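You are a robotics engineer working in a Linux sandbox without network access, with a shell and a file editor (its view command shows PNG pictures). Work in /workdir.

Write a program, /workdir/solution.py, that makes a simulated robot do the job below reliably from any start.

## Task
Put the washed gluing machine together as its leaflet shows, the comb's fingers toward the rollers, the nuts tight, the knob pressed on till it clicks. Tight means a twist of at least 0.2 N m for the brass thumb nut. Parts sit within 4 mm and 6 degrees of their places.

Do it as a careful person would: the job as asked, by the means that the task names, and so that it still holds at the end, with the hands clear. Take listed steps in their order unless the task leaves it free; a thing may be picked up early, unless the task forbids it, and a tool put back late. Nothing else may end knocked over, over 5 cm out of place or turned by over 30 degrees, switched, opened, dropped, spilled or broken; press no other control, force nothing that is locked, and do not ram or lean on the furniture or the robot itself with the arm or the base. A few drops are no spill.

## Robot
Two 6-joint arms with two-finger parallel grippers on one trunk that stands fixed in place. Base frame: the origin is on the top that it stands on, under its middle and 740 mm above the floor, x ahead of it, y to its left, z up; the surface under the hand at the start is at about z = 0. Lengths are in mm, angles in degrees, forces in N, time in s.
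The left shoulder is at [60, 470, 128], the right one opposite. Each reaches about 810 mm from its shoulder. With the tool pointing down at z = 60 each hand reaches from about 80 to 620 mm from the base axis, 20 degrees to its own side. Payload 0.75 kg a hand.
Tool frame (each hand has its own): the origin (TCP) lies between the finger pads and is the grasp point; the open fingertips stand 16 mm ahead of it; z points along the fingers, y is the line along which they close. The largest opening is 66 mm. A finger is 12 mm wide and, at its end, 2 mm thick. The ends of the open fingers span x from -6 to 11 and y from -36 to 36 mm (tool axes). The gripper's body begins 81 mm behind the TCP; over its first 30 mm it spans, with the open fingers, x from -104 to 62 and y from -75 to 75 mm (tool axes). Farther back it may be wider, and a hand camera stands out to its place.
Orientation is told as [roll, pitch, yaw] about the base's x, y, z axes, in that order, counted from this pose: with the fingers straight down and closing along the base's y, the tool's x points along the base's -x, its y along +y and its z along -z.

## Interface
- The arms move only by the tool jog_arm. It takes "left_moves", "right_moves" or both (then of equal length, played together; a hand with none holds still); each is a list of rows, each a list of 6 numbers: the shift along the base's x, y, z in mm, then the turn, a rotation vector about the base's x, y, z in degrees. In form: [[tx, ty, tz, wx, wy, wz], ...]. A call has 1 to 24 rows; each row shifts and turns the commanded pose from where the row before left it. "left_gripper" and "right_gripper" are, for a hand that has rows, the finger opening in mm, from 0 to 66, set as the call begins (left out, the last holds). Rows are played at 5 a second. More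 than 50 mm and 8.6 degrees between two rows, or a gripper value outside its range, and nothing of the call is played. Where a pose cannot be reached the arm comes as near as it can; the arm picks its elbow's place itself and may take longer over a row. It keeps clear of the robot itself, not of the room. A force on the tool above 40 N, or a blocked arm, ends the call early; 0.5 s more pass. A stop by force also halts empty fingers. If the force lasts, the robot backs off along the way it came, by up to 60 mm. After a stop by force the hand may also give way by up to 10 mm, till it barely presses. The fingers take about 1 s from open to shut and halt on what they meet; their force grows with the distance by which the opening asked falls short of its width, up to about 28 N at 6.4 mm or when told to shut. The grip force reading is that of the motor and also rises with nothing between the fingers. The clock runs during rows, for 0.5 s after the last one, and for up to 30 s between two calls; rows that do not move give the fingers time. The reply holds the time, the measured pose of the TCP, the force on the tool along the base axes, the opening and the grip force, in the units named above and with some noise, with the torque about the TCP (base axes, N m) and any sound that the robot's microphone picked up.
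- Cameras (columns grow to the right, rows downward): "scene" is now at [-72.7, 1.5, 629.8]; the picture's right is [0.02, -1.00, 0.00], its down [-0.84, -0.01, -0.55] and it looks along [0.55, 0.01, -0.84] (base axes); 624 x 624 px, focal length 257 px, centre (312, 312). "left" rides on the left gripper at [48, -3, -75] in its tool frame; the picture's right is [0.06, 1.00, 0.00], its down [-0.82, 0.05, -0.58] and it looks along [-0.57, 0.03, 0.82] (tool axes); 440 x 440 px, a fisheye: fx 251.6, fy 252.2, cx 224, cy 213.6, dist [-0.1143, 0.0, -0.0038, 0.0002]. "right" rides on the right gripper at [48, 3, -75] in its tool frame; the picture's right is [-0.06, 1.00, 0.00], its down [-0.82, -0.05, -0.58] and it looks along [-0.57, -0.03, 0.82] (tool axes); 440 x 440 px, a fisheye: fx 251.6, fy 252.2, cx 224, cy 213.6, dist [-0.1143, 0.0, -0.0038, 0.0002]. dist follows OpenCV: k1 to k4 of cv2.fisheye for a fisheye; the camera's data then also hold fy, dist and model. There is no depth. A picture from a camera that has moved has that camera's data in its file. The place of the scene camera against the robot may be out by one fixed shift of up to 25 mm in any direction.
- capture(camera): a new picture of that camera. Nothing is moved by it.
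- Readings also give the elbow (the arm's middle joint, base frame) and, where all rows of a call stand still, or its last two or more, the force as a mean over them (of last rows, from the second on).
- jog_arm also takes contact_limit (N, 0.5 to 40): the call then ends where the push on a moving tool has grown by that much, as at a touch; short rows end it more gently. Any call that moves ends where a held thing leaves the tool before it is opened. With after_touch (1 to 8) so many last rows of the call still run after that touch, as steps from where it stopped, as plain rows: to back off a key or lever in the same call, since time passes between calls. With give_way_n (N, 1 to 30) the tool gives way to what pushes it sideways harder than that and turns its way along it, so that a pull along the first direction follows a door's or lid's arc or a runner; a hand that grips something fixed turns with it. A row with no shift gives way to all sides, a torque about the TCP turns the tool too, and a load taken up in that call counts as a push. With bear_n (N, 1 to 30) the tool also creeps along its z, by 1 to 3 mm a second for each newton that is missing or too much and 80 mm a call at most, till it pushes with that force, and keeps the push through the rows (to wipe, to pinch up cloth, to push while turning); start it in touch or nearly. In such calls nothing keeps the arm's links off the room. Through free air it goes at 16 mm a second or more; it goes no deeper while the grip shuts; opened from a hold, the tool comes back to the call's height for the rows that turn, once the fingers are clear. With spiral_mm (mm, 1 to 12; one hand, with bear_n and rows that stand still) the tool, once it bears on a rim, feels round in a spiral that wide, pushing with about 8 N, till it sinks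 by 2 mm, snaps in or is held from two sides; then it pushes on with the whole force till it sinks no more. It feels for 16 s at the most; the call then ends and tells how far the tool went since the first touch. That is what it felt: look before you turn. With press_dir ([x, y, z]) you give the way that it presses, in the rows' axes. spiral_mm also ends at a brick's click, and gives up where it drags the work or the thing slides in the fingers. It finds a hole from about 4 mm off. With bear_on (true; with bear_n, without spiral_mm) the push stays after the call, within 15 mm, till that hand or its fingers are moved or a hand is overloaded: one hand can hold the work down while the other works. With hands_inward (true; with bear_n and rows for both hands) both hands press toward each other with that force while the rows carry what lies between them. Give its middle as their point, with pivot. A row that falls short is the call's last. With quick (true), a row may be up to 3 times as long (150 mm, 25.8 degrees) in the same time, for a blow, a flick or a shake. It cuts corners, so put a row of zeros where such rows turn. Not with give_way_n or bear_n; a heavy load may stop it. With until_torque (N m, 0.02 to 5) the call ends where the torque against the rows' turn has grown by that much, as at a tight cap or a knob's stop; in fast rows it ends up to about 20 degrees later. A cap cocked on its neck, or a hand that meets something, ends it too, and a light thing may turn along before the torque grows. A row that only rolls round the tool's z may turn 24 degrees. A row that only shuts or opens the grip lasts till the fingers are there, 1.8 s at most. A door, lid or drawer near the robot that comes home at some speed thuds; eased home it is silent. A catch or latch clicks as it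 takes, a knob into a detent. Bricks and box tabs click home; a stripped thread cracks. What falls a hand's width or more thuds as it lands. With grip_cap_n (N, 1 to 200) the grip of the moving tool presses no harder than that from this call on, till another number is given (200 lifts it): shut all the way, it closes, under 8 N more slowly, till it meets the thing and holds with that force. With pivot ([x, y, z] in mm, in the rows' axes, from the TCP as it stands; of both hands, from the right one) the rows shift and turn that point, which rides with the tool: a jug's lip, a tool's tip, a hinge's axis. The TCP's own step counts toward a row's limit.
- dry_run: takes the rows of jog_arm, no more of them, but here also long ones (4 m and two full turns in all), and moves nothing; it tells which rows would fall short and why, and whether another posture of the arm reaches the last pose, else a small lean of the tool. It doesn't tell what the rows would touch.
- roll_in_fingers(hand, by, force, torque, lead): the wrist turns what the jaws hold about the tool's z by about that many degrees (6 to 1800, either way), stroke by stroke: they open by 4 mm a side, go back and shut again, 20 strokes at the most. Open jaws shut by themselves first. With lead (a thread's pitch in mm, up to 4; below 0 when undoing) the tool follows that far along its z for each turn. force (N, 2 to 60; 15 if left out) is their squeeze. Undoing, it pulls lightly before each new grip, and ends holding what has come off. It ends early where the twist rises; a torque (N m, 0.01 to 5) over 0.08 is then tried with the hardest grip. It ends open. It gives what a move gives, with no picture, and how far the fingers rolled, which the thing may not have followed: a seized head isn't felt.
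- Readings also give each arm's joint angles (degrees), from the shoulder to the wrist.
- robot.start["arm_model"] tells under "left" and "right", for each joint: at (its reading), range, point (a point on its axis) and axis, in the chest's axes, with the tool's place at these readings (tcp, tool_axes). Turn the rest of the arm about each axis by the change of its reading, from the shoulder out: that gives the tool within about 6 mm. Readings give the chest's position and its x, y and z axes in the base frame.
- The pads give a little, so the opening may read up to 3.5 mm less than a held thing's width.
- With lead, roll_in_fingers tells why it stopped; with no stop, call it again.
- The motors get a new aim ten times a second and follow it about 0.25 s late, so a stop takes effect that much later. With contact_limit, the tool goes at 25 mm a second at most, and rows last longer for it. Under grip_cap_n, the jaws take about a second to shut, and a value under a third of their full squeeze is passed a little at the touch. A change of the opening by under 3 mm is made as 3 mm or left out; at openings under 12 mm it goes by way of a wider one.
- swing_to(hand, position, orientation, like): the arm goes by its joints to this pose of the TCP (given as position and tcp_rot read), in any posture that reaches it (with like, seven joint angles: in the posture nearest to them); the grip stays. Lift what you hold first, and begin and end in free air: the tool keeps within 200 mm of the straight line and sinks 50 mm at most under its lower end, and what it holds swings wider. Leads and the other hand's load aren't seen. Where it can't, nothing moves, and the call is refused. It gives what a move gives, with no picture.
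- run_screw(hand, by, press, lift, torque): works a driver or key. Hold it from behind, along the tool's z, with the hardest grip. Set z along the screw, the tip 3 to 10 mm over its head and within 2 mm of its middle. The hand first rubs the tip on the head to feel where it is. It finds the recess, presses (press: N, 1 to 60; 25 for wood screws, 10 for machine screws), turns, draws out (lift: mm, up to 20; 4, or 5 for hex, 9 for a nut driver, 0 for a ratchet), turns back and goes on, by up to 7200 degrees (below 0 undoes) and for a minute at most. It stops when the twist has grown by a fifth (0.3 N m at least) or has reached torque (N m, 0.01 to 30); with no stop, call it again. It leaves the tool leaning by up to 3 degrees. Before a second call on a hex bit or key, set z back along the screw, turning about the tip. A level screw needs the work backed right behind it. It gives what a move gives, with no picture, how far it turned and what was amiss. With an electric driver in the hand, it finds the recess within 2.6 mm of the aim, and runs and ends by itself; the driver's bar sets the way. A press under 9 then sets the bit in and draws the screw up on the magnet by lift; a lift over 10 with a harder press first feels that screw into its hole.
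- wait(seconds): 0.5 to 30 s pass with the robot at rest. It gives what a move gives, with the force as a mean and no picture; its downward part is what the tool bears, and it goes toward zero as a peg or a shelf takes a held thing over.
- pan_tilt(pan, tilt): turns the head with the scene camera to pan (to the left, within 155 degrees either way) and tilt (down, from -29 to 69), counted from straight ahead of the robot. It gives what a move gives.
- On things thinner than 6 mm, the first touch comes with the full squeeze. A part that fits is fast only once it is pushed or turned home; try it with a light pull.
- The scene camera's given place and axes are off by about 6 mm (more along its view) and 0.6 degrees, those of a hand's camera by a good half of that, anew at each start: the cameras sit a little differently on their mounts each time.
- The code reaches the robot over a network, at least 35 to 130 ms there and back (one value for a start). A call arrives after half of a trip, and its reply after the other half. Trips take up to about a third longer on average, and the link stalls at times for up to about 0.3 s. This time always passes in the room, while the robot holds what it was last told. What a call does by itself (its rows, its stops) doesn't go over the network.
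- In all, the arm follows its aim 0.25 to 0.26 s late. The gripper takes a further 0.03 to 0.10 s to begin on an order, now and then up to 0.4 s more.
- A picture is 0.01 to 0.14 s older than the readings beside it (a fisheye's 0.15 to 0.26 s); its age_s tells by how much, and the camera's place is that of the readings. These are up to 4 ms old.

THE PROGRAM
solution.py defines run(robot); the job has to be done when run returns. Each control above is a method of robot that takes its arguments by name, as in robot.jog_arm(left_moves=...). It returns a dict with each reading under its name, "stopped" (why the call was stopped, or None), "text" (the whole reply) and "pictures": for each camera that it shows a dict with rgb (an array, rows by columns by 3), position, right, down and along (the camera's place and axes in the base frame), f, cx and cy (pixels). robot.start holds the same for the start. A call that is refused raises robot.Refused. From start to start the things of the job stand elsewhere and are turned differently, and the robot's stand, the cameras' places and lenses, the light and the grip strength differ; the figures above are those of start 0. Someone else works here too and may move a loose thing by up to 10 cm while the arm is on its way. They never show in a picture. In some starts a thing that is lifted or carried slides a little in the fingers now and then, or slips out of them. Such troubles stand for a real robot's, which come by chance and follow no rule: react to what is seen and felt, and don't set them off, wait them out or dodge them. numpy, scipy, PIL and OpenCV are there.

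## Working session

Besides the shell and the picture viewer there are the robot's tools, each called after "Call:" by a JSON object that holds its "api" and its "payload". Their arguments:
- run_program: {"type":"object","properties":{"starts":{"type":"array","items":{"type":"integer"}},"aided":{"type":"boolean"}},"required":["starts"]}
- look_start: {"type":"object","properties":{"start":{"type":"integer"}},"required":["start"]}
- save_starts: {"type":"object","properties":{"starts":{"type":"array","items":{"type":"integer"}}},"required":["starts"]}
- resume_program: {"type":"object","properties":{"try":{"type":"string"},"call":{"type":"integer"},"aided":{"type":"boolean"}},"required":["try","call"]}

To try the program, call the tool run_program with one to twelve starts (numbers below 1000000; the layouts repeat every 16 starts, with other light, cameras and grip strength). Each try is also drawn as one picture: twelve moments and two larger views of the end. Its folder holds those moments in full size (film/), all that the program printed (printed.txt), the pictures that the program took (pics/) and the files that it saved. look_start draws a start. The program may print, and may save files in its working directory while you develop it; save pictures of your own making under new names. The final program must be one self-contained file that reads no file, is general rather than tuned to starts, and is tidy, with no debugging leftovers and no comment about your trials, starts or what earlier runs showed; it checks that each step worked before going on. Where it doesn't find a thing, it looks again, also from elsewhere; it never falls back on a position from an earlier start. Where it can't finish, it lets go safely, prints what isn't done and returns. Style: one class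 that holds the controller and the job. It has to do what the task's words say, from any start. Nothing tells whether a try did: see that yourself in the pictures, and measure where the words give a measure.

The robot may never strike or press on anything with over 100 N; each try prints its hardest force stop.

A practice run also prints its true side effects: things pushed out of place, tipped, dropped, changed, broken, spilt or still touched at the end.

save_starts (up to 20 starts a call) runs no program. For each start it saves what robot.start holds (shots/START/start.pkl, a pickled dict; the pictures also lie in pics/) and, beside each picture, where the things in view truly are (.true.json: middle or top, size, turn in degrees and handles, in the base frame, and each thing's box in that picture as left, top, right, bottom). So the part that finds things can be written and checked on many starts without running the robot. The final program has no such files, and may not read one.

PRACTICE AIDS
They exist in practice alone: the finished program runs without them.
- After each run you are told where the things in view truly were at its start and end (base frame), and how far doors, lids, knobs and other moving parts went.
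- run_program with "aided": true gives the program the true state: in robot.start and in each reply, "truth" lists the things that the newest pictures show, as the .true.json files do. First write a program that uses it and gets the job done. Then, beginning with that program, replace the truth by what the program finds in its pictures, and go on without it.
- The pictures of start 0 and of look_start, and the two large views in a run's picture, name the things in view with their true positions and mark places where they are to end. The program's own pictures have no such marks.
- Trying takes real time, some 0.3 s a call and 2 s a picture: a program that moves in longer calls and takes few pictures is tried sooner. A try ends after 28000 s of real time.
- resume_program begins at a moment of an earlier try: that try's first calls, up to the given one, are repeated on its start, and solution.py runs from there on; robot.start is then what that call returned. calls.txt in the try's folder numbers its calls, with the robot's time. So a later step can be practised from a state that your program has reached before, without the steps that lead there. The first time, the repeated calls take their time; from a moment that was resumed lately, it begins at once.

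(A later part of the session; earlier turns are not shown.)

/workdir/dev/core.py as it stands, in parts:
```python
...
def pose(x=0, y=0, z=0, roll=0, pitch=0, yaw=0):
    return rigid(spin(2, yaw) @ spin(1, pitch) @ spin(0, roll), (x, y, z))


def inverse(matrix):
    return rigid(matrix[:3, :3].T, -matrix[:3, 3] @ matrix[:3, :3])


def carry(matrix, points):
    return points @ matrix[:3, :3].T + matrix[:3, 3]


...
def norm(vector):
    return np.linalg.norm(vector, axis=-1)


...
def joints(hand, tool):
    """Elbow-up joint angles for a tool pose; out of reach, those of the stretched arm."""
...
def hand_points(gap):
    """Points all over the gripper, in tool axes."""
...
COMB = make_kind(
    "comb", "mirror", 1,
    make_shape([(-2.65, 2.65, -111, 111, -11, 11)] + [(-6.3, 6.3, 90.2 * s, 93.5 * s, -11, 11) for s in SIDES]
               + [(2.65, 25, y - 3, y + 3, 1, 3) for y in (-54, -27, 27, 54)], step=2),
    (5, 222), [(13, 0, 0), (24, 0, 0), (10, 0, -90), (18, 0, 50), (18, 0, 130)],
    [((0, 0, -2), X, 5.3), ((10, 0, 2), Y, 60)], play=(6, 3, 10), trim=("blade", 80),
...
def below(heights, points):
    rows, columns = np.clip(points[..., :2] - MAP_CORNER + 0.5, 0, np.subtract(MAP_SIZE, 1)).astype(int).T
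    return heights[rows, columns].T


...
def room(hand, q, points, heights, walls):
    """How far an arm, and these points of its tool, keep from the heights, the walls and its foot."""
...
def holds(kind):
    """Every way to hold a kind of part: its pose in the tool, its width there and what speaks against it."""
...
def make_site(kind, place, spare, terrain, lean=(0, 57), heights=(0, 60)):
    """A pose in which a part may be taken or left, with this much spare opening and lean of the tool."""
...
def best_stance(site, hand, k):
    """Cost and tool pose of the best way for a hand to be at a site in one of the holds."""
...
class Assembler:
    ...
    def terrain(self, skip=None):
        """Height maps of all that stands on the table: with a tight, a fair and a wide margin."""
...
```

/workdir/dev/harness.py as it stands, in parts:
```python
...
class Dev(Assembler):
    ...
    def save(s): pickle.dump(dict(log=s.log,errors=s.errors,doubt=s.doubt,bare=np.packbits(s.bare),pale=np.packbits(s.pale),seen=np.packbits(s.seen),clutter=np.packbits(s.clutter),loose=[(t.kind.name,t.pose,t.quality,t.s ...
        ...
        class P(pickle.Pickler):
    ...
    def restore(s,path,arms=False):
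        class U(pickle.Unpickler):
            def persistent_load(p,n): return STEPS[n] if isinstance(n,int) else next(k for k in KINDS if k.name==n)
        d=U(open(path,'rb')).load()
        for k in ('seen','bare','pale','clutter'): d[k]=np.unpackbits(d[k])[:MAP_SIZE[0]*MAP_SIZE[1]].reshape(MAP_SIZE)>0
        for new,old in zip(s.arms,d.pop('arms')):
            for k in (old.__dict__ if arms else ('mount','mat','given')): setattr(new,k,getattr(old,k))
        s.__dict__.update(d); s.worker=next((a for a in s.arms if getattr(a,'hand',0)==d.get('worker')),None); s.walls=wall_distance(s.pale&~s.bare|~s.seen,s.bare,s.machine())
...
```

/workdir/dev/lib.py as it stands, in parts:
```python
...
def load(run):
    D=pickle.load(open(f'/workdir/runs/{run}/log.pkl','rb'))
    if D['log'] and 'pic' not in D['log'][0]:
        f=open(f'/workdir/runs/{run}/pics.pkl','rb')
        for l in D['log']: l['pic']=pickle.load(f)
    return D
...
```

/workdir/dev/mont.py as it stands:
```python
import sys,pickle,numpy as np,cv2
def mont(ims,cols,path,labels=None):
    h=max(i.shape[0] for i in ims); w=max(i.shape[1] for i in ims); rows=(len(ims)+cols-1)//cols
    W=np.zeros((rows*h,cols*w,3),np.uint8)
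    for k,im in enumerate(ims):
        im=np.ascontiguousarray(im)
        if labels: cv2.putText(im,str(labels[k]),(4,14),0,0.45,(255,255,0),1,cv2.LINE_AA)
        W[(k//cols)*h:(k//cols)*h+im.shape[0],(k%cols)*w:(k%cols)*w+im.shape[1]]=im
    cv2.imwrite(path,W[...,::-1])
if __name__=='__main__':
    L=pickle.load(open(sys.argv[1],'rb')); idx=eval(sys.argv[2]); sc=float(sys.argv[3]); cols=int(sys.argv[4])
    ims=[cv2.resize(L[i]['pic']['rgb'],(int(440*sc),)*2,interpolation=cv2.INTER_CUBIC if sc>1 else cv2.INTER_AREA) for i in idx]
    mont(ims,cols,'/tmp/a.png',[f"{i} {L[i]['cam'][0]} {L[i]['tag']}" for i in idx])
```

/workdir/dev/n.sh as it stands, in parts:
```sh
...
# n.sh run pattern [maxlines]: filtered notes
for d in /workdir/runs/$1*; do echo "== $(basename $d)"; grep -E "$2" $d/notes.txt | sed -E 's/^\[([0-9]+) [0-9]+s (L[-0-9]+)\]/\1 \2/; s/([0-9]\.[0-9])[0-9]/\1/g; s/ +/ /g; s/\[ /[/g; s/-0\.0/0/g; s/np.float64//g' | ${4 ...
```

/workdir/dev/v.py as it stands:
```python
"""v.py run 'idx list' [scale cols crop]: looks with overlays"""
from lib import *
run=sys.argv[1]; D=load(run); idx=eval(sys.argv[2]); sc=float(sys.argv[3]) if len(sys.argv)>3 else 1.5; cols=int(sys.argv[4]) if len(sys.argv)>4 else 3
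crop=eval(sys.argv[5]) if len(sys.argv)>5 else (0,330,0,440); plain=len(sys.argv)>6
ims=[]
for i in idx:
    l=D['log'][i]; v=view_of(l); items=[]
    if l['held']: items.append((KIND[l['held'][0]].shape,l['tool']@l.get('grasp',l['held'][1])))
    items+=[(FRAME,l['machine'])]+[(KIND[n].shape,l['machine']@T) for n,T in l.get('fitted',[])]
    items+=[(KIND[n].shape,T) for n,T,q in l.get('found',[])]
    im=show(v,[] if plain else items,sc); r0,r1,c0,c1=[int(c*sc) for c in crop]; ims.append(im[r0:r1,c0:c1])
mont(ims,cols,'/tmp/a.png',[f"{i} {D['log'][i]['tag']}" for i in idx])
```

```bash
cd /workdir; pkill -f "sleep 120"; head -12 /tmp/mon.txt; for s in 35 40 45; do grep -B7 -m1 "slipped" runs/036_start$s/notes.txt | sed -E 's/ +/ /g' | cut -c1-170; echo; done
```

```text
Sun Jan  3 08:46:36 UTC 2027
Mem:            3984        1338        2400          13         471        2646
255904 48.4 python3.13;224788 43.6 python3.13;264340 43.6 python3.13;249992 38.8 python3.13;262932 24.2 python3.13;0 4.8 khugepaged;18088 0.0 process_a+;
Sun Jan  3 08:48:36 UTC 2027
Mem:            3984        1484        2190          13         536        2500
330580 99.2 python3.13;18780 0.0 process_a+;0 0.0 kthreadd;0 0.0 pool_work+;0 0.0 kworker/R+;0 0.0 kworker/R+;0 0.0 kworker/R+;
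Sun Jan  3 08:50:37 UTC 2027
Mem:            3984        1462        2142          13         608        2522
266500 78.8 python3.13;226640 69.0 python3.13;314604 49.3 python3.13;19048 0.0 process_a+;0 0.0 kthreadd;0 0.0 pool_work+;0 0.0 kworker/R+;
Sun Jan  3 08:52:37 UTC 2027
Mem:            3984        1009        2541          13         664        2974
18220 0.0 process_a+;0 0.0 kthreadd;0 0.0 pool_work+;0 0.0 kworker/R+;0 0.0 kworker/R+;0 0.0 kworker/R+;0 0.0 kworker/R+;
[242 490s L77] hold 0.70 153 [ 0.06 -0.40 -2.58 -0.09 0.45 -0.29] frame 0.70 246
[244 496s L78] hold 0.62 150 [ 1.47 -0.07 -0.83 0.02 -0.22 0.07] frame 0.68 33
[246 499s L79] hold 0.61 159 [ 0.15 -0.07 0.43 -0.19 -3.20 -0.53] frame 0.79 151
[251 509s L79] line_up 4 [ 1.59 -1.31 6.22] [-0.08 0.09 0.23]
[253 511s L80] hold 0.64 174 [ 0.27 0.05 3.04 -0.09 -7.27 0.04] frame 0.76 230
[253 511s L80] PECK False [0.00 0.00 0.00] [ 0.19 -1.61 15.94 -7.48 -0.30 -0.19] short 1.25 [2.7, -4.8, 3.3]
[254 514s L80] STOP stopped in row 11 (left hand): the held thing left the tool; the commanded pose is now the
[254 514s L80] SETBACK the steel roller slipped out of the left hand do:1825 put_in:1604 insert:1581 peck:1567 rub:1573 trace:1131 play:1096

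[170 399s L59] hold 0.75 225 [-0.54 0.06 -0.62 0.00 0.20 -0.02] frame 0.65 517
[174 408s L59] line_up 4 [ 0.49 0.40 -1.23] [-0.15 -0.26 0.25]
[176 409s L60] hold 0.68 225 [-0.05 0.12 -0.16 0.00 1.13 0.10] frame 0.63 516
[176 409s L60] PECK False [0.00 0.00 0.00] [-0.53 0.48 1.96 1.28 0.30 -0.36] short -3.72 [1.8, -1.3, -0.3]
[178 413s L61] hold 0.69 222 [-0.13 0.07 0.02 -0.00 0.48 -0.09] frame 0.64 492
[178 413s L61] PECK True [0.00 0.00 0.00] [-0.20 -2.67 1.62 1.69 0.12 -0.15] short -3.27 [1.0, -5.1, 6.6]
[180 417s L61] STOP stopped in row 4 (left hand): the held thing left the tool; the commanded pose is now the 
[180 417s L61] SETBACK the brass roller slipped out of the left hand do:1825 put_in:1604 insert:1581 peck:1553 line_up:1158 play:1096

[94 239s L36] scan [array([ -46.04, -59.24, -1.42, -28.60, -177.34, 0.71]), array([ -2.20, 2.11, -1.87, 25.61, -177.63, 0.51])]
[94 239s L36] refit 0.8 [-2.27 2.06 -1.59 -0.27 0.21 -1.07]
[97 245s L36] line_up 2 [ 0.18 -0.25 0.12] [ 0.09 -0.14 -0.07]
[98 245s L37] refit 0.74 [ 0.30 -0.43 -1.19 -0.29 0.28 -0.47]
[99 247s L37] miss [ 0.61 0.31 -0.29 -0.17 -0.15 -0.56]
[100 249s L37] gap 18.5 32.9
[101 251s L37] STOP stopped in row 6 (right hand): the held thing left the tool; the commanded pose is now the
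[101 251s L37] SETBACK the bearing slipped out of the right hand do:1825 put_in:1602 fetch:1523 take:1452 grab:1435 shift:1136 trace:1131 play:1096
```

```bash
cd /workdir && sed -n '/===== 5/,/SETBACK/p' runs/036_start35/notes.txt | sed -E 's/ +/ /g' | cut -c1-150; cd dev; python v.py 036_start35 "[77,79,80,81]" 1.1 4 "(0,440,0,440)"
```

```text
[222 456s L72] ===== 5 steel roller
[222 456s L72] PLAN steel roller left 4.14 True [288.49 257.51 25.73] tool z [ 0.08 -0.28 -0.96] x [-0.27 0.92 -0.30]
[225 464s L73] scan [array([-1.93, -2.11, -0.59, -1.24, -0.37, 0.29])]
[225 464s L73] refit 0.61 [ 0.00 -0.00 -0.04 -0.03 -0.01 -0.00]
[230 477s L73] line_up 4 [-0.03 0.30 0.31] [-0.09 -0.14 0.49]
[231 477s L74] refit 0.63 [-0.31 1.57 1.02 0.07 0.02 -0.12]
[234 483s L74] line_up 3 [-0.04 0.49 0.78] [-0.26 -0.25 -0.35]
[235 483s L75] refit 0.57 [ 0.59 -1.68 -0.23 0.44 0.13 0.07]
[236 485s L75] line_up 1 [-0.73 -0.46 -0.91] [ 0.18 0.08 -0.17]
[237 485s L76] refit 0.63 [-0.45 1.16 -0.13 -0.54 -0.16 -0.03]
[239 487s L76] miss [-4.64 4.30 -0.01 -0.42 -0.14 -0.52]
[240 488s L76] gap 28.6 33.4
[242 490s L77] hold 0.70 153 [ 0.06 -0.40 -2.58 -0.09 0.45 -0.29] frame 0.70 246
[244 496s L78] hold 0.62 150 [ 1.47 -0.07 -0.83 0.02 -0.22 0.07] frame 0.68 33
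[246 499s L79] hold 0.61 159 [ 0.15 -0.07 0.43 -0.19 -3.20 -0.53] frame 0.79 151
[251 509s L79] line_up 4 [ 1.59 -1.31 6.22] [-0.08 0.09 0.23]
[253 511s L80] hold 0.64 174 [ 0.27 0.05 3.04 -0.09 -7.27 0.04] frame 0.76 230
[253 511s L80] PECK False [0.00 0.00 0.00] [ 0.19 -1.61 15.94 -7.48 -0.30 -0.19] short 1.25 [2.7, -4.8, 3.3]
[254 514s L80] STOP stopped in row 11 (left hand): the held thing left the tool; the commanded pose is now the
[254 514s L80] SETBACK the steel roller slipped out of the left hand do:1825 put_in:1604 insert:1581 peck:1567 rub:1573 trace:1131 play:1096
[328 709s L109] ===== 5 steel roller
[328 709s L109] SETBACK no steel roller is seen within reach do:1825 put_in:1602 fetch:1521 choose:1511
[401 898s L138] ===== 5 steel roller
[401 898s L138] SETBACK no steel roller is seen within reach do:1825 put_in:1602 fetch:1521 choose:1511
[474 1085s L167] ===== 5 steel roller
[474 1085s L167] SETBACK no steel roller is seen within reach do:1825 put_in:1602 fetch:1521 choose:1511
[544 1270s L195] ===== 5 steel roller
[544 1270s L195] SETBACK no steel roller is seen within reach do:1825 put_in:1602 fetch:1521 choose:1511
[616 1465s L223] ===== 5 steel roller
[616 1465s L223] SETBACK no steel roller is seen within reach do:1825 put_in:1602 fetch:1521 choose:1511
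```

View /tmp/a.png

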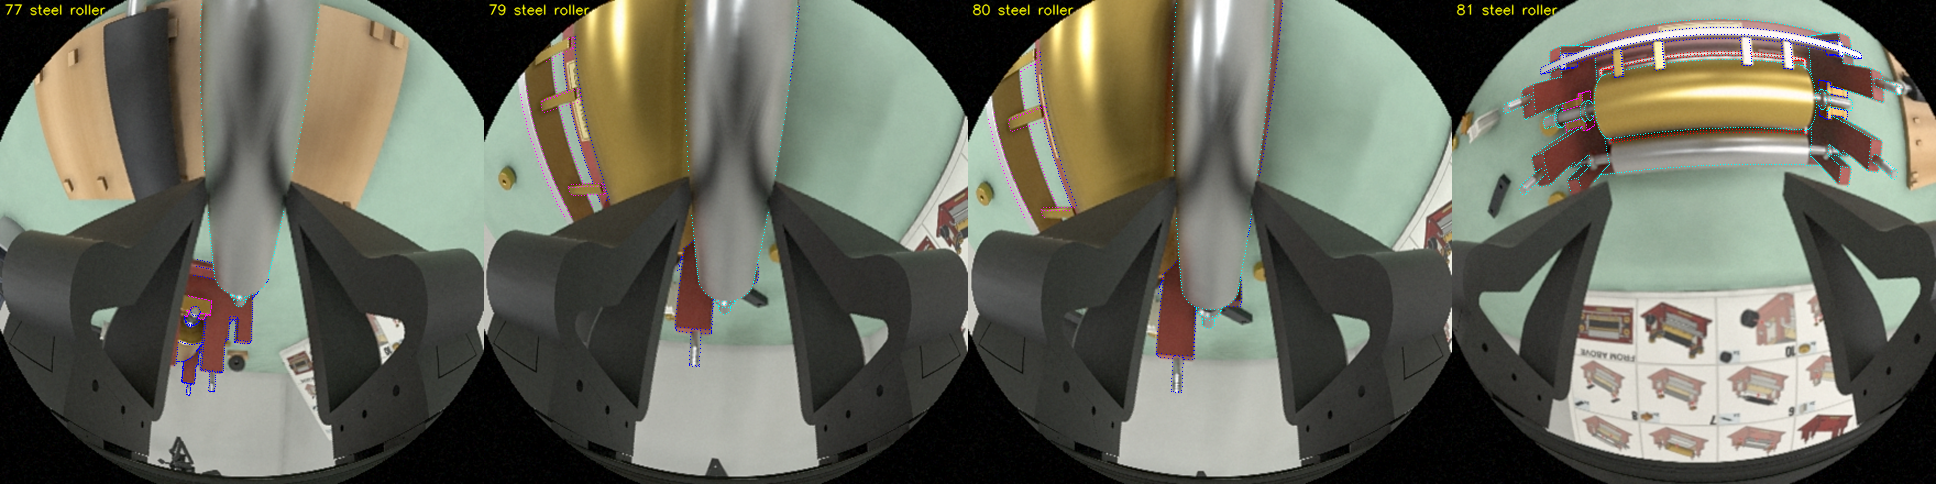

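```bash
cd /workdir && sed -n '/===== 3/,/SETBACK/p' runs/036_start40/notes.txt | sed -E 's/ +/ /g' | cut -c1-150 | head -18; cd dev; python v.py 036_start40 "[57,60,61,62]" 1.1 4 "(0,440,0,440)"
```

```text
[157 375s L54] ===== 3 brass roller
[157 375s L54] PLAN brass roller left 0.01 True [ 95.00 231.59 37.48] tool z [ 0.00 -0.00 -1.00] x [-0.30 0.95 -0.01]
[159 380s L55] scan [array([ 0.30, -1.05, -0.12, 0.34, 0.11, -0.06])]
[159 380s L55] refit 0.52 [-0.01 -0.03 0.05 0.08 0.03 0.01]
[161 386s L55] line_up 1 [-0.22 -0.08 0.07] [ 0.13 -0.10 0.11]
[162 386s L56] refit 0.62 [ 0.02 -0.22 0.08 -0.19 -0.06 0.04]
[163 388s L56] miss [ 1.19 0.30 -0.15 0.12 0.08 0.13]
[164 389s L56] gap 51.2 33.3
[166 391s L57] hold 0.69 232 [-0.65 0.19 -1.51 -0.00 -0.54 -0.09] frame 0.54 544
[168 397s L58] hold 0.70 229 [ 0.10 -0.04 -0.65 0.00 0.59 0.05] frame 0.76 291
[170 399s L59] hold 0.75 225 [-0.54 0.06 -0.62 0.00 0.20 -0.02] frame 0.65 517
[174 408s L59] line_up 4 [ 0.49 0.40 -1.23] [-0.15 -0.26 0.25]
[176 409s L60] hold 0.68 225 [-0.05 0.12 -0.16 0.00 1.13 0.10] frame 0.63 516
[176 409s L60] PECK False [0.00 0.00 0.00] [-0.53 0.48 1.96 1.28 0.30 -0.36] short -3.72 [1.8, -1.3, -0.3]
[178 413s L61] hold 0.69 222 [-0.13 0.07 0.02 -0.00 0.48 -0.09] frame 0.64 492
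[178 413s L61] PECK True [0.00 0.00 0.00] [-0.20 -2.67 1.62 1.69 0.12 -0.15] short -3.27 [1.0, -5.1, 6.6]
[180 417s L61] STOP stopped in row 4 (left hand): the held thing left the tool; the commanded pose is now the 
[180 417s L61] SETBACK the brass roller slipped out of the left hand do:1825 put_in:1604 insert:1581 peck:1553 line_up:1158 play:1096
```

View /tmp/a.png

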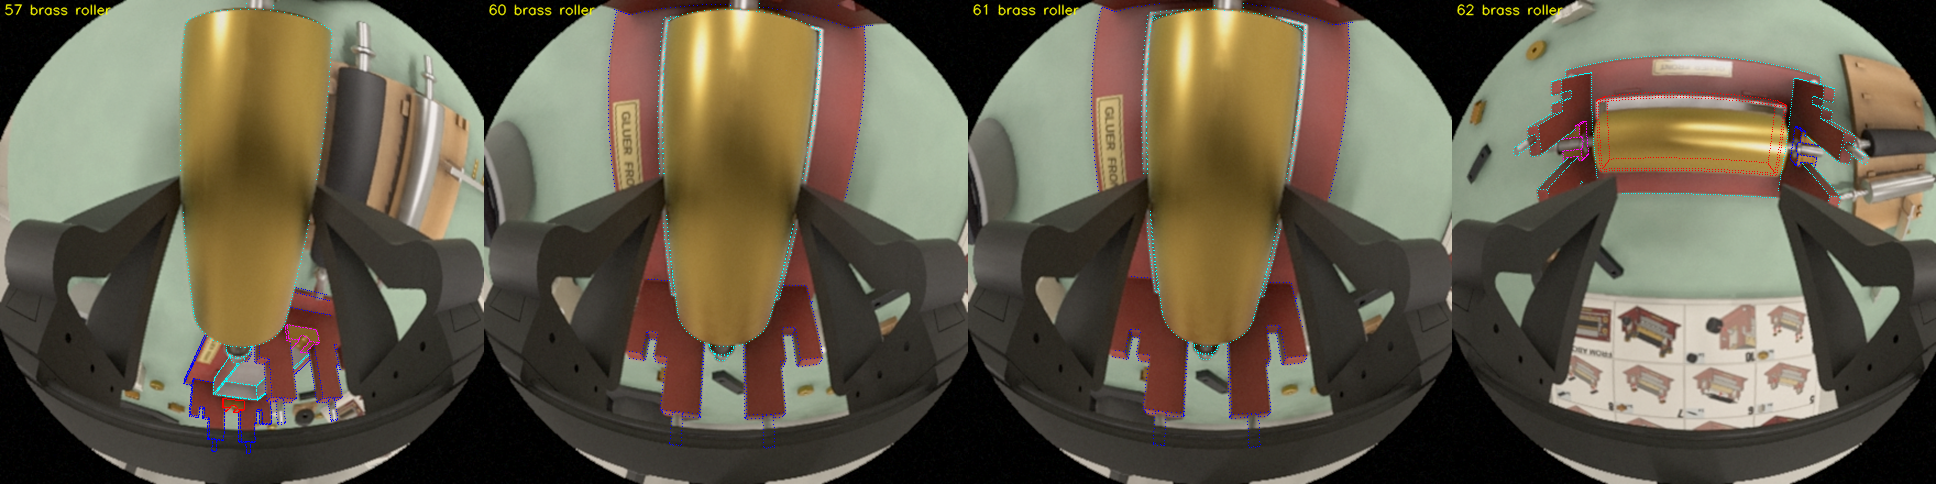

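```bash
cd /workdir && for s in 32 45; do grep CENSUS runs/036_start$s/notes.txt | grep -oE "comv?\([^)]*\)"; sed -n '/===== 4/,$p' runs/036_start$s/notes.txt | sed -E 's/ +/ /g; s/ do:.*//' | cut -c1-170 | grep -v ===== | head -24; done; cd dev; cat > t_c.py <<'EOF'
from lib import *
for run in sys.argv[2:]:
    D=load(run)
    for i,l in enumerate(D['log']):
        for n,T,q in l.get('found',[]):
            if n==sys.argv[1]: print(run[-2:],i,T[:3,3].round(),'x',T[:3,0].round(2),'z',T[:3,2].round(2),'q %.2f'%q,'dist %.0f'%norm(l['pose'][:3,3]-T[:3,3]))
EOF
python t_c.py comb 036_start32 036_start45
```

```text
com(475,242,1.7)
comv(467,-55,1.0)
[227 488s L86] SETBACK no comb is seen within reach
[231 495s L87] SETBACK no comb is seen within reach
[235 504s L88] SETBACK no comb is seen within reach
[239 511s L89] SETBACK no comb is seen within reach
[243 519s L90] SETBACK no comb is seen within reach
[247 527s L91] SETBACK no comb is seen within reach
com(477,387,1.6)
[182 389s L61] PLAN comb left 18.36 True [476.92 387.31 12.33] tool z [-0.54 0.10 -0.84] x [-0.82 0.16 0.55]
[185 397s L62] scan [array([ -7.30, -0.03, -3.49, -9.12, -39.16, -2.91])]
[185 397s L62] refit 0.33 [-0.22 -2.59 -0.18 -0.17 -8.62 -0.17]
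[185 397s L62] SETBACK the comb does not lie where it was seen
[189 404s L63] PLAN comb left 19.65 True [471.80 385.33 20.48] tool z [-0.50 0.08 -0.86] x [-0.84 0.21 0.50]
[191 410s L64] scan [array([ 3.86, 1.49, 0.02, -2.13, 1.41, -2.52])]
[191 410s L64] refit 0.37 [ 0.17 0.05 -1.46 -2.01 -3.15 0.63]
[191 410s L64] SETBACK the comb does not lie where it was seen
[195 417s L65] PLAN comb left 26.17 True [471.85 385.00 19.83] tool z [-0.47 0.08 -0.88] x [-0.85 0.20 0.48]
[197 423s L66] scan [array([ 3.34, 1.42, 5.46, 1.41, 15.83, -0.82])]
[197 423s L66] refit 0.48 [-0.00 0.07 -0.07 -0.19 0.05 0.06]
[202 432s L66] line_up 4 [-0.49 -0.51 0.25] [ 0.77 3.94 -0.46]
[203 432s L67] refit 0.45 [ 0.91 0.09 -1.07 -0.05 0.23 0.08]
[204 433s L67] miss [ 2.08 -1.38 0.66 0.02 -4.34 -0.57]
[205 435s L67] gap 0.0 26.0
[205 435s L67] SETBACK the fingers did not close on the comb
[209 441s L68] PLAN comb left 23.56 True [473.62 386.33 17.65] tool z [-0.49 0.11 -0.87] x [-0.85 0.16 0.50]
[211 447s L69] scan [array([ -1.51, 2.72, -4.27, -10.66, -38.03, -1.61])]
[211 447s L69] refit 0.39 [ 2.49 1.35 0.30 -3.95 -9.49 -0.02]
[211 447s L69] SETBACK the comb does not lie where it was seen
[215 454s L70] PLAN comb left 28.28 True [473.85 385.72 17.54] tool z [-0.50 0.10 -0.86] x [-0.84 0.17 0.51]
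[217 460s L71] scan [array([ -2.27, 3.39, -4.49, -8.99, -38.41, -1.24])]
[217 460s L71] refit 0.48 [ 0.03 0.00 0.07 -0.54 0.15 0.19]
[221 470s L71] line_up 3 [-0.82 0.01 -1.43] [0.24 0.43 0.23]
32 9 [475.00 241.00  13.00] x [-0.04 -0.07  1.00] z [0.93 0.36 0.06] q 1.52 dist 309
32 11 [475.00 242.00  12.00] x [-0.02 -0.07  1.00] z [0.93 0.37 0.04] q 1.67 dist 266
32 15 [474.00 244.00  11.00] x [0.11 0.02 0.99] z [ 0.92  0.38 -0.11] q 1.67 dist 291
32 24 [467.00 -55.00  20.00] x [ 0.62 -0.00 -0.79] z [-0.79 -0.02 -0.62] q 1.03 dist 361
32 87 [474.00 242.00  11.00] x [-0.08 -0.08  0.99] z [0.93 0.36 0.10] q 1.55 dist 255
32 88 [473.00 240.00  13.00] x [-0.01 -0.08  1.00] z [0.93 0.37 0.03] q 1.64 dist 247
32 89 [474.00 241.00   9.00] x [-0.05 -0.07  1.00] z [0.93 0.36 0.07] q 1.69 dist 251
32 90 [474.00 241.00  10.00] x [-0.08 -0.05  1.00] z [-0.93 -0.36 -0.09] q 1.64 dist 253
32 91 [473.00 241.00  13.00] x [-0.00 -0.08  1.00] z [0.93 0.37 0.03] q 1.65 dist 249
45 11 [473.00 388.00  18.00] x [ 0.72 -0.19 -0.66] z [ 0.65 -0.12  0.75] q 1.50 dist 292
45 14 [473.00 387.00  20.00] x [ 0.73 -0.19 -0.66] z [ 0.65 -0.12  0.75] q 1.33 dist 275
45 16 [477.00 387.00  12.00] x [ 0.73 -0.14 -0.67] z [ 0.66 -0.13  0.74] q 1.62 dist 351
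45 62 [470.00 387.00  13.00] x [ 0.97 -0.24 -0.03] z [0.03 0.00 1.00] q 1.39 dist 152
45 63 [472.00 385.00  20.00] x [ 0.75 -0.20 -0.63] z [ 0.62 -0.11  0.77] q 1.51 dist 239
45 64 [476.00 387.00  21.00] x [ 0.72 -0.25 -0.64] z [ 0.64 -0.11  0.76] q 1.19 dist 141
45 65 [472.00 385.00  20.00] x [ 0.77 -0.19 -0.61] z [ 0.60 -0.11  0.79] q 1.50 dist 243
45 66 [475.00 386.00  25.00] x [ 0.57 -0.18 -0.80] z [ 0.79 -0.14  0.60] q 1.12 dist 135
45 68 [474.00 386.00  18.00] x [ 0.76 -0.14 -0.63] z [ 0.62 -0.14  0.78] q 1.50 dist 232
45 69 [472.00 389.00  13.00] x [ 0.98 -0.22  0.01] z [-0.00  0.03  1.00] q 1.37 dist 157
45 70 [474.00 386.00  18.00] x [ 0.75 -0.15 -0.64] z [ 0.63 -0.12  0.77] q 1.54 dist 233
45 71 [472.00 389.00  13.00] x [ 0.97 -0.23 -0.01] z [0.01 0.01 1.00] q 1.36 dist 158
45 73 [477.00 386.00  20.00] x [ 0.77 -0.18 -0.61] z [ 0.60 -0.11  0.80] q 1.49 dist 245
45 74 [480.00 387.00  20.00] x [ 0.73 -0.25 -0.64] z [ 0.63 -0.12  0.77] q 1.18 dist 151
```

```bash
cd /workdir/dev; python v.py 036_start45 "[62,64,68,16]" 1.1 4 "(0,330,0,440)" p; cp /tmp/a.png /tmp/b.png; python v.py 036_start32 "[11,88,90,9]" 1.1 4 "(0,330,0,440)" p; python -c "
from PIL import Image
a,b=Image.open('/tmp/b.png'),Image.open('/tmp/a.png'); c=Image.new('RGB',(a.width,a.height*2)); c.paste(a,(0,0)); c.paste(b,(0,a.height)); c.save('/tmp/a.png')"; cd ..; python - <<'EOF'
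import json,glob
for S in list(range(16))+list(range(31,52)):
    seen=None
    for f in glob.glob(f'shots/{S}/pics/*.true.json'):
        for t in json.load(open(f))['things']:
            if 'comb' in t['name']: seen=t
    if seen: print(S,S%16,{k:v for k,v in seen.items() if k not in('name','box')})
EOF
```

```text
0 0 {'centre': [468.0, 248.0, 22.0], 'size': [222.0, 31.0, 22.0], 'yaw': 113.0, 'tilt': 90, 'foot_top_z': [-1.0, 44.0]}
1 1 {'centre': [518.0, 360.0, 11.0], 'size': [222.0, 31.0, 22.0], 'yaw': -91.0, 'tilt': 0, 'foot_top_z': [0.0, 22.0]}
2 2 {'centre': [346.0, 214.0, 24.0], 'size': [222.0, 31.0, 22.0], 'yaw': 77.0, 'tilt': 0, 'foot_top_z': [13.0, 35.0]}
4 4 {'centre': [498.0, 275.0, 11.0], 'size': [222.0, 31.0, 22.0], 'yaw': 89.0, 'tilt': 0, 'foot_top_z': [0.0, 22.0]}
5 5 {'centre': [452.0, 310.0, 19.0], 'size': [222.0, 31.0, 22.0], 'yaw': 18.0, 'tilt': 4, 'foot_top_z': [0.0, 37.0]}
9 9 {'centre': [435.0, 312.0, 23.0], 'size': [222.0, 31.0, 22.0], 'yaw': -75.0, 'tilt': 0, 'foot_top_z': [12.0, 34.0]}
11 11 {'centre': [499.0, 183.0, 11.0], 'size': [222.0, 31.0, 22.0], 'yaw': -93.0, 'tilt': 0, 'foot_top_z': [0.0, 22.0]}
14 14 {'centre': [403.0, 299.0, 19.0], 'size': [222.0, 31.0, 22.0], 'yaw': 6.0, 'tilt': 4, 'foot_top_z': [0.0, 38.0]}
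15 15 {'centre': [363.0, 213.0, 11.0], 'size': [222.0, 31.0, 22.0], 'yaw': 97.0, 'tilt': 0, 'foot_top_z': [0.0, 22.0]}
31 15 {'centre': [363.0, 213.0, 11.0], 'size': [222.0, 31.0, 22.0], 'yaw': 97.0, 'tilt': 0, 'foot_top_z': [0.0, 22.0]}
32 0 {'centre': [468.0, 248.0, 22.0], 'size': [222.0, 31.0, 22.0], 'yaw': 113.0, 'tilt': 90, 'foot_top_z': [-1.0, 44.0]}
33 1 {'centre': [518.0, 360.0, 11.0], 'size': [222.0, 31.0, 22.0], 'yaw': -91.0, 'tilt': 0, 'foot_top_z': [0.0, 22.0]}
34 2 {'centre': [346.0, 214.0, 24.0], 'size': [222.0, 31.0, 22.0], 'yaw': 77.0, 'tilt': 0, 'foot_top_z': [13.0, 35.0]}
36 4 {'centre': [497.0, 275.0, 11.0], 'size': [222.0, 31.0, 22.0], 'yaw': 89.0, 'tilt': 0, 'foot_top_z': [0.0, 22.0]}
37 5 {'centre': [452.0, 310.0, 19.0], 'size': [222.0, 31.0, 22.0], 'yaw': 18.0, 'tilt': 4, 'foot_top_z': [0.0, 37.0]}
41 9 {'centre': [435.0, 312.0, 23.0], 'size': [222.0, 31.0, 22.0], 'yaw': -75.0, 'tilt': 0, 'foot_top_z': [12.0, 34.0]}
43 11 {'centre': [499.0, 183.0, 11.0], 'size': [222.0, 31.0, 22.0], 'yaw': -93.0, 'tilt': 0, 'foot_top_z': [0.0, 22.0]}
46 14 {'centre': [403.0, 299.0, 19.0], 'size': [222.0, 31.0, 22.0], 'yaw': 6.0, 'tilt': 4, 'foot_top_z': [0.0, 38.0]}
47 15 {'centre': [363.0, 213.0, 11.0], 'size': [222.0, 31.0, 22.0], 'yaw': 97.0, 'tilt': 0, 'foot_top_z': [0.0, 22.0]}
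48 0 {'centre': [468.0, 248.0, 22.0], 'size': [222.0, 31.0, 22.0], 'yaw': 113.0, 'tilt': 90, 'foot_top_z': [-1.0, 44.0]}
49 1 {'centre': [518.0, 360.0, 11.0], 'size': [222.0, 31.0, 22.0], 'yaw': -91.0, 'tilt': 0, 'foot_top_z': [0.0, 22.0]}
50 2 {'centre': [346.0, 214.0, 24.0], 'size': [222.0, 31.0, 22.0], 'yaw': 78.0, 'tilt': 0, 'foot_top_z': [13.0, 35.0]}
```

View /tmp/a.png

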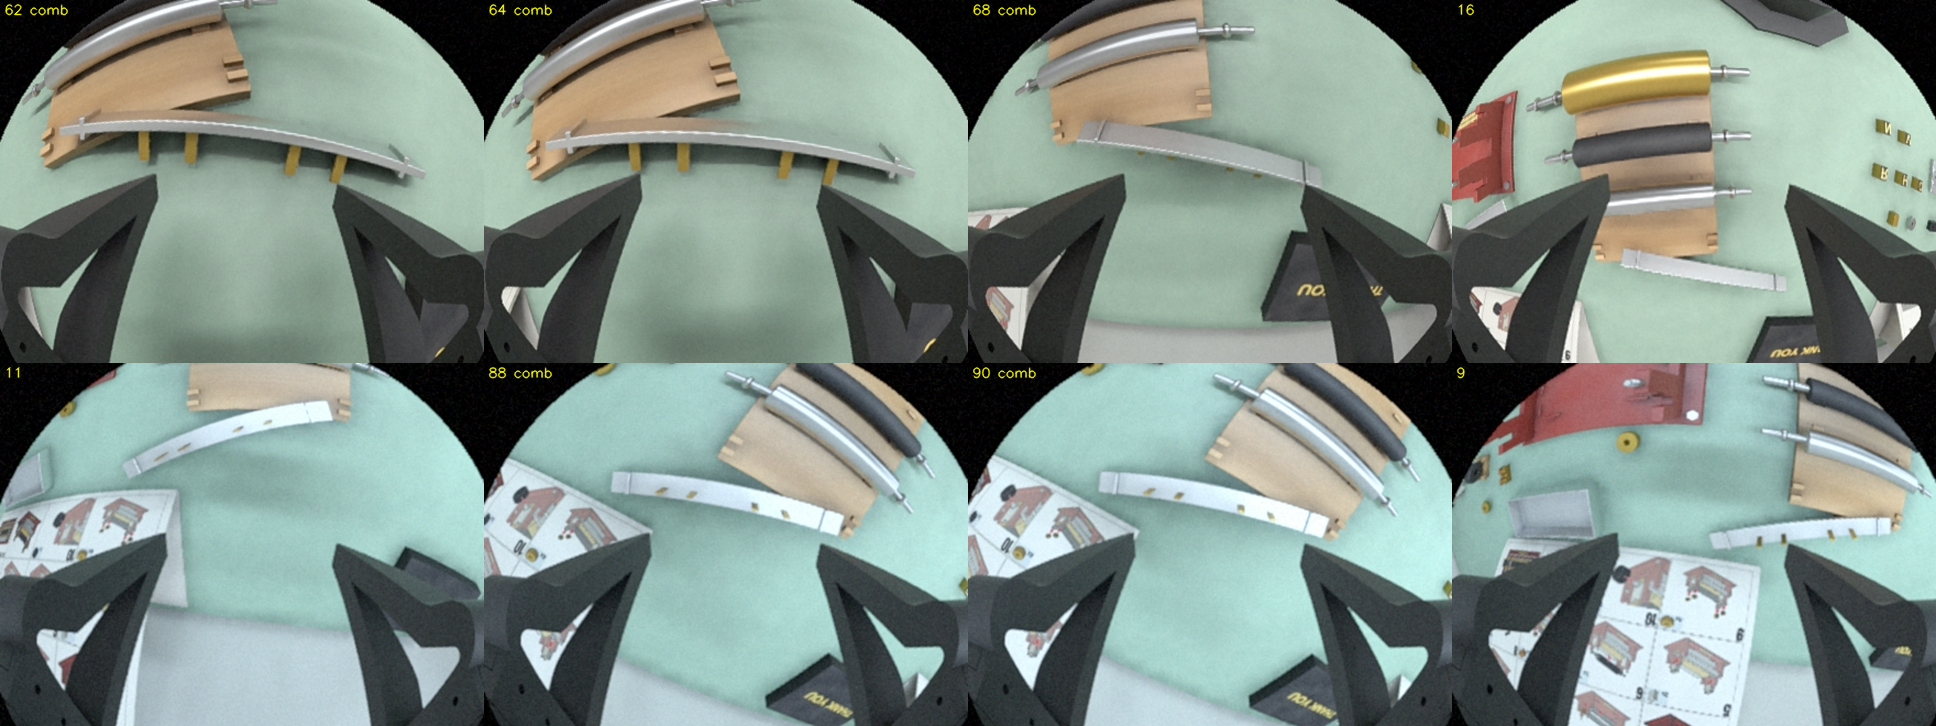

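```bash
cd /workdir/dev; python v.py 036_start45 "[62,64,66,68]" 2.2 2 "(70,220,20,420)"
```

```text
(no output)
```

View /tmp/a.png

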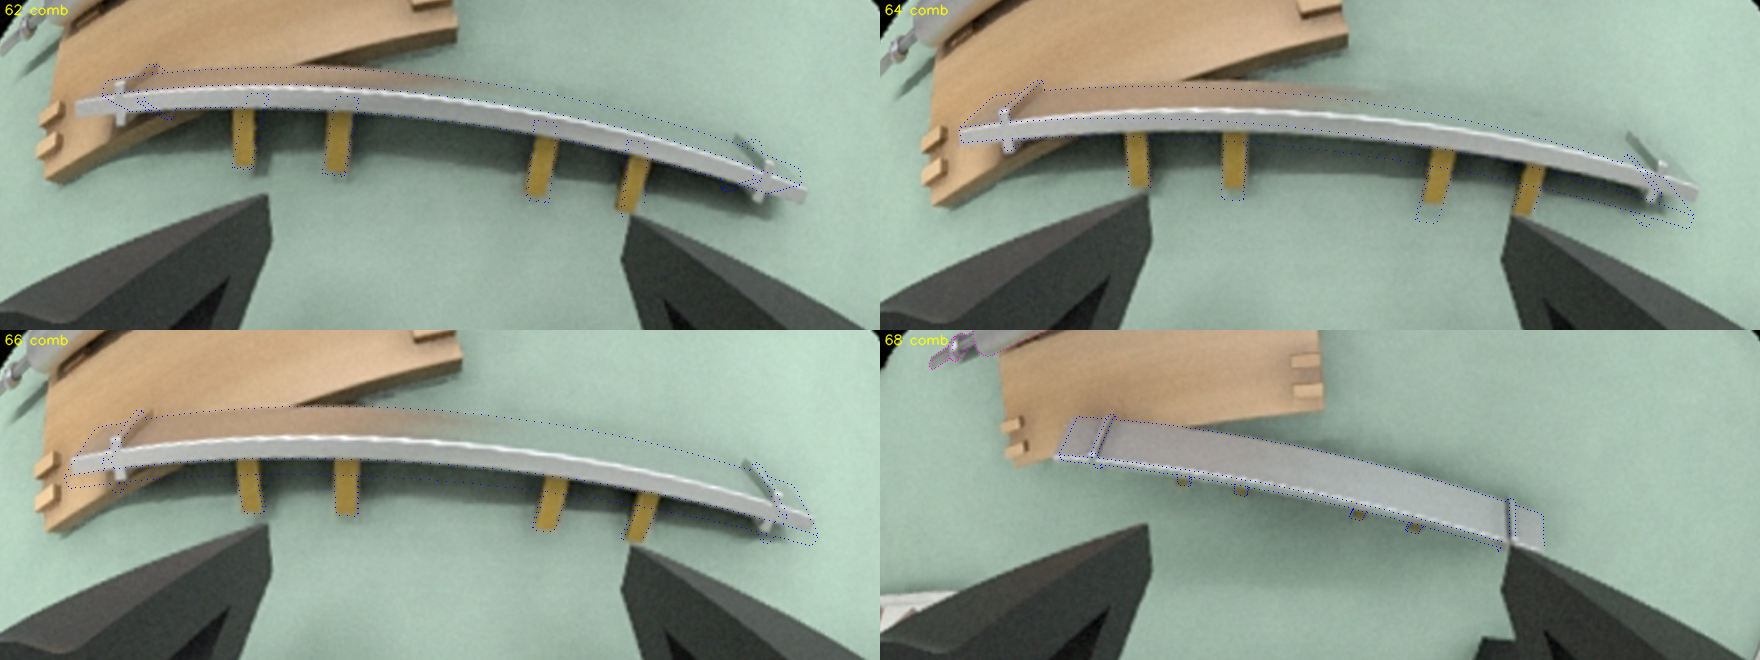

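```bash
cd /workdir/dev; cat > t_plan4.py <<'EOF'
from lib import *
exec(open('/workdir/dev/harness.py').read())
a=Dev.__new__(Dev); a.arms=[Record(),Record()]; a.restore('/workdir/runs/036_start32/ck4.pkl')
p=max((p for p in a.loose if p.kind is COMB),key=lambda p:p.quality); print(p.pose.round(2))
T=a.terrain(p); start=make_site(COMB,p.pose,12,T)
for k,h in enumerate(holds(COMB)):
    if start.tools[k]:
        t=start.tools[k][0]; q=joints('left',t); pts=hand_points(min(h.width+12,66)); P=carry(t,pts)
        print(k,h.width,'along',inverse(h.grasp)[:3,2],'z',t[:3,2],'cost %.1f'%best_stance(start,'left',k)[0],q.round(),'h %.0f wall %.0f'%((P[:,2]-below(T.tight,P)).min(),below(T.walls,P).min()),'room %.0f'%room('left',q,pts,T.tight,T.walls))
im=np.dstack([np.clip(T.tight*4,0,255),a.bare*120,(a.walls<0)*255]).astype(np.uint8)[::-1,::-1][150:1000,100:1600]
cv2.imwrite('/tmp/a.png',cv2.resize(im,None,fx=.6,fy=.6))
EOF
python t_plan4.py
```

```text
[[ -0.02   0.37   0.93 474.85]
 [ -0.07  -0.93   0.37 241.79]
 [  1.00  -0.05   0.04  12.36]
 [  0.00   0.00   0.00   1.00]]
54 60 along [-0.59  0.00 -0.81] z [-0.74 -0.26 -0.62] cost inf [-17.00  79.00  16.00 -34.00 125.00 130.00] h 17 wall -8 room -18
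55 60 along [-0.71  0.00 -0.71] z [-0.64 -0.21 -0.74] cost inf [-18.00  69.00  31.00 -26.00 114.00 135.00] h 17 wall -10 room -20
56 60 along [-0.81  0.00 -0.59] z [-0.53 -0.16 -0.83] cost inf [-20.00  62.00  41.00 -20.00 104.00 137.00] h 17 wall -10 room -20
57 60 along [-0.89  0.00 -0.45] z [-0.40 -0.11 -0.91] cost inf [-22.00  56.00  50.00 -15.00  94.00 137.00] h 18 wall -10 room -20
58 60 along [-0.95  0.00 -0.31] z [-0.27 -0.05 -0.96] cost inf [-25.00  50.00  58.00  -9.00  85.00 135.00] h 19 wall -8 room -18
59 60 along [-0.99  0.00 -0.16] z [-0.13  0.01 -0.99] cost inf [-28.00  45.00  66.00  -3.00  76.00 131.00] h 20 wall 11 room 1
60 60 along [-1.00  0.00 -0.00] z [ 0.02  0.07 -1.00] cost 0.6 [-31.00  41.00  73.00   4.00  67.00 126.00] h 20 wall 29 room 19
61 60 along [-0.99  0.00  0.16] z [ 0.16  0.12 -0.98] cost 1.1 [-34.00  38.00  79.00  13.00  60.00 118.00] h 19 wall 39 room 19
62 60 along [-0.95  0.00  0.31] z [ 0.31  0.18 -0.94] cost 2.3 [-38.00  36.00  85.00  24.00  54.00 108.00] h 17 wall 50 room 17
63 60 along [-0.89  0.00  0.45] z [ 0.44  0.23 -0.87] cost 4.3 [-41.00  35.00  90.00  37.00  50.00  95.00] h 15 wall 61 room 15
64 60 along [-0.81  0.00  0.59] z [ 0.56  0.27 -0.78] cost 7.8 [-44.00  35.00  94.00  51.00  49.00  81.00] h 13 wall 62 room 13
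65 60 along [-0.71  0.00  0.71] z [ 0.67  0.31 -0.68] cost inf [-48.00  37.00  97.00  65.00  51.00  66.00] h -9 wall 62 room -9
66 60 along [-0.59  0.00  0.81] z [ 0.76  0.34 -0.55] cost inf [-50.00  39.00  99.00  77.00  55.00  54.00] h -35 wall 63 room -35
75 60 along [-0.59  0.00 -0.81] z [-0.74 -0.26 -0.62] cost inf [-17.00  82.00  11.00 -35.00 127.00 -51.00] h 5 wall -8 room -18
76 60 along [-0.71  0.00 -0.71] z [-0.64 -0.21 -0.74] cost inf [-18.00  71.00  28.00 -26.00 115.00 -45.00] h 17 wall -9 room -19
77 60 along [-0.81  0.00 -0.59] z [-0.53 -0.16 -0.83] cost inf [-20.00  64.00  39.00 -20.00 105.00 -43.00] h 18 wall -10 room -20
78 60 along [-0.89  0.00 -0.45] z [-0.40 -0.11 -0.91] cost inf [-22.00  57.00  48.00 -15.00  95.00 -43.00] h 18 wall -10 room -20
79 60 along [-0.95  0.00 -0.31] z [-0.27 -0.05 -0.96] cost inf [-24.00  51.00  57.00  -9.00  85.00 -45.00] h 19 wall -10 room -20
80 60 along [-0.99  0.00 -0.16] z [-0.13  0.01 -0.99] cost inf [-27.00  46.00  64.00  -3.00  76.00 -48.00] h 20 wall 5 room -5
81 60 along [-1.00  0.00 -0.00] z [ 0.02  0.07 -1.00] cost 0.3 [-30.00  42.00  71.00   4.00  68.00 -53.00] h 20 wall 23 room 13
82 60 along [-0.99  0.00  0.16] z [ 0.16  0.12 -0.98] cost 0.8 [-33.00  39.00  78.00  13.00  60.00 -61.00] h 19 wall 36 room 19
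83 60 along [-0.95  0.00  0.31] z [ 0.31  0.18 -0.94] cost 2.2 [-37.00  36.00  83.00  24.00  54.00 -71.00] h 18 wall 37 room 18
84 60 along [-0.89  0.00  0.45] z [ 0.44  0.23 -0.87] cost 4.2 [-40.00  35.00  88.00  36.00  50.00 -84.00] h 16 wall 41 room 16
85 60 along [-0.81  0.00  0.59] z [ 0.56  0.27 -0.78] cost 6.9 [-44.00  35.00  93.00  51.00  49.00 -98.00] h 12 wall 53 room 12
86 60 along [-0.71  0.00  0.71] z [ 0.67  0.31 -0.68] cost inf [ -47.00   36.00   96.00   64.00   51.00 -112.00] h -3 wall 62 room -3
87 60 along [-0.59  0.00  0.81] z [ 0.76  0.34 -0.55] cost inf [ -50.00   39.00   99.00   76.00   55.00 -125.00] h -19 wall 63 room -19
```

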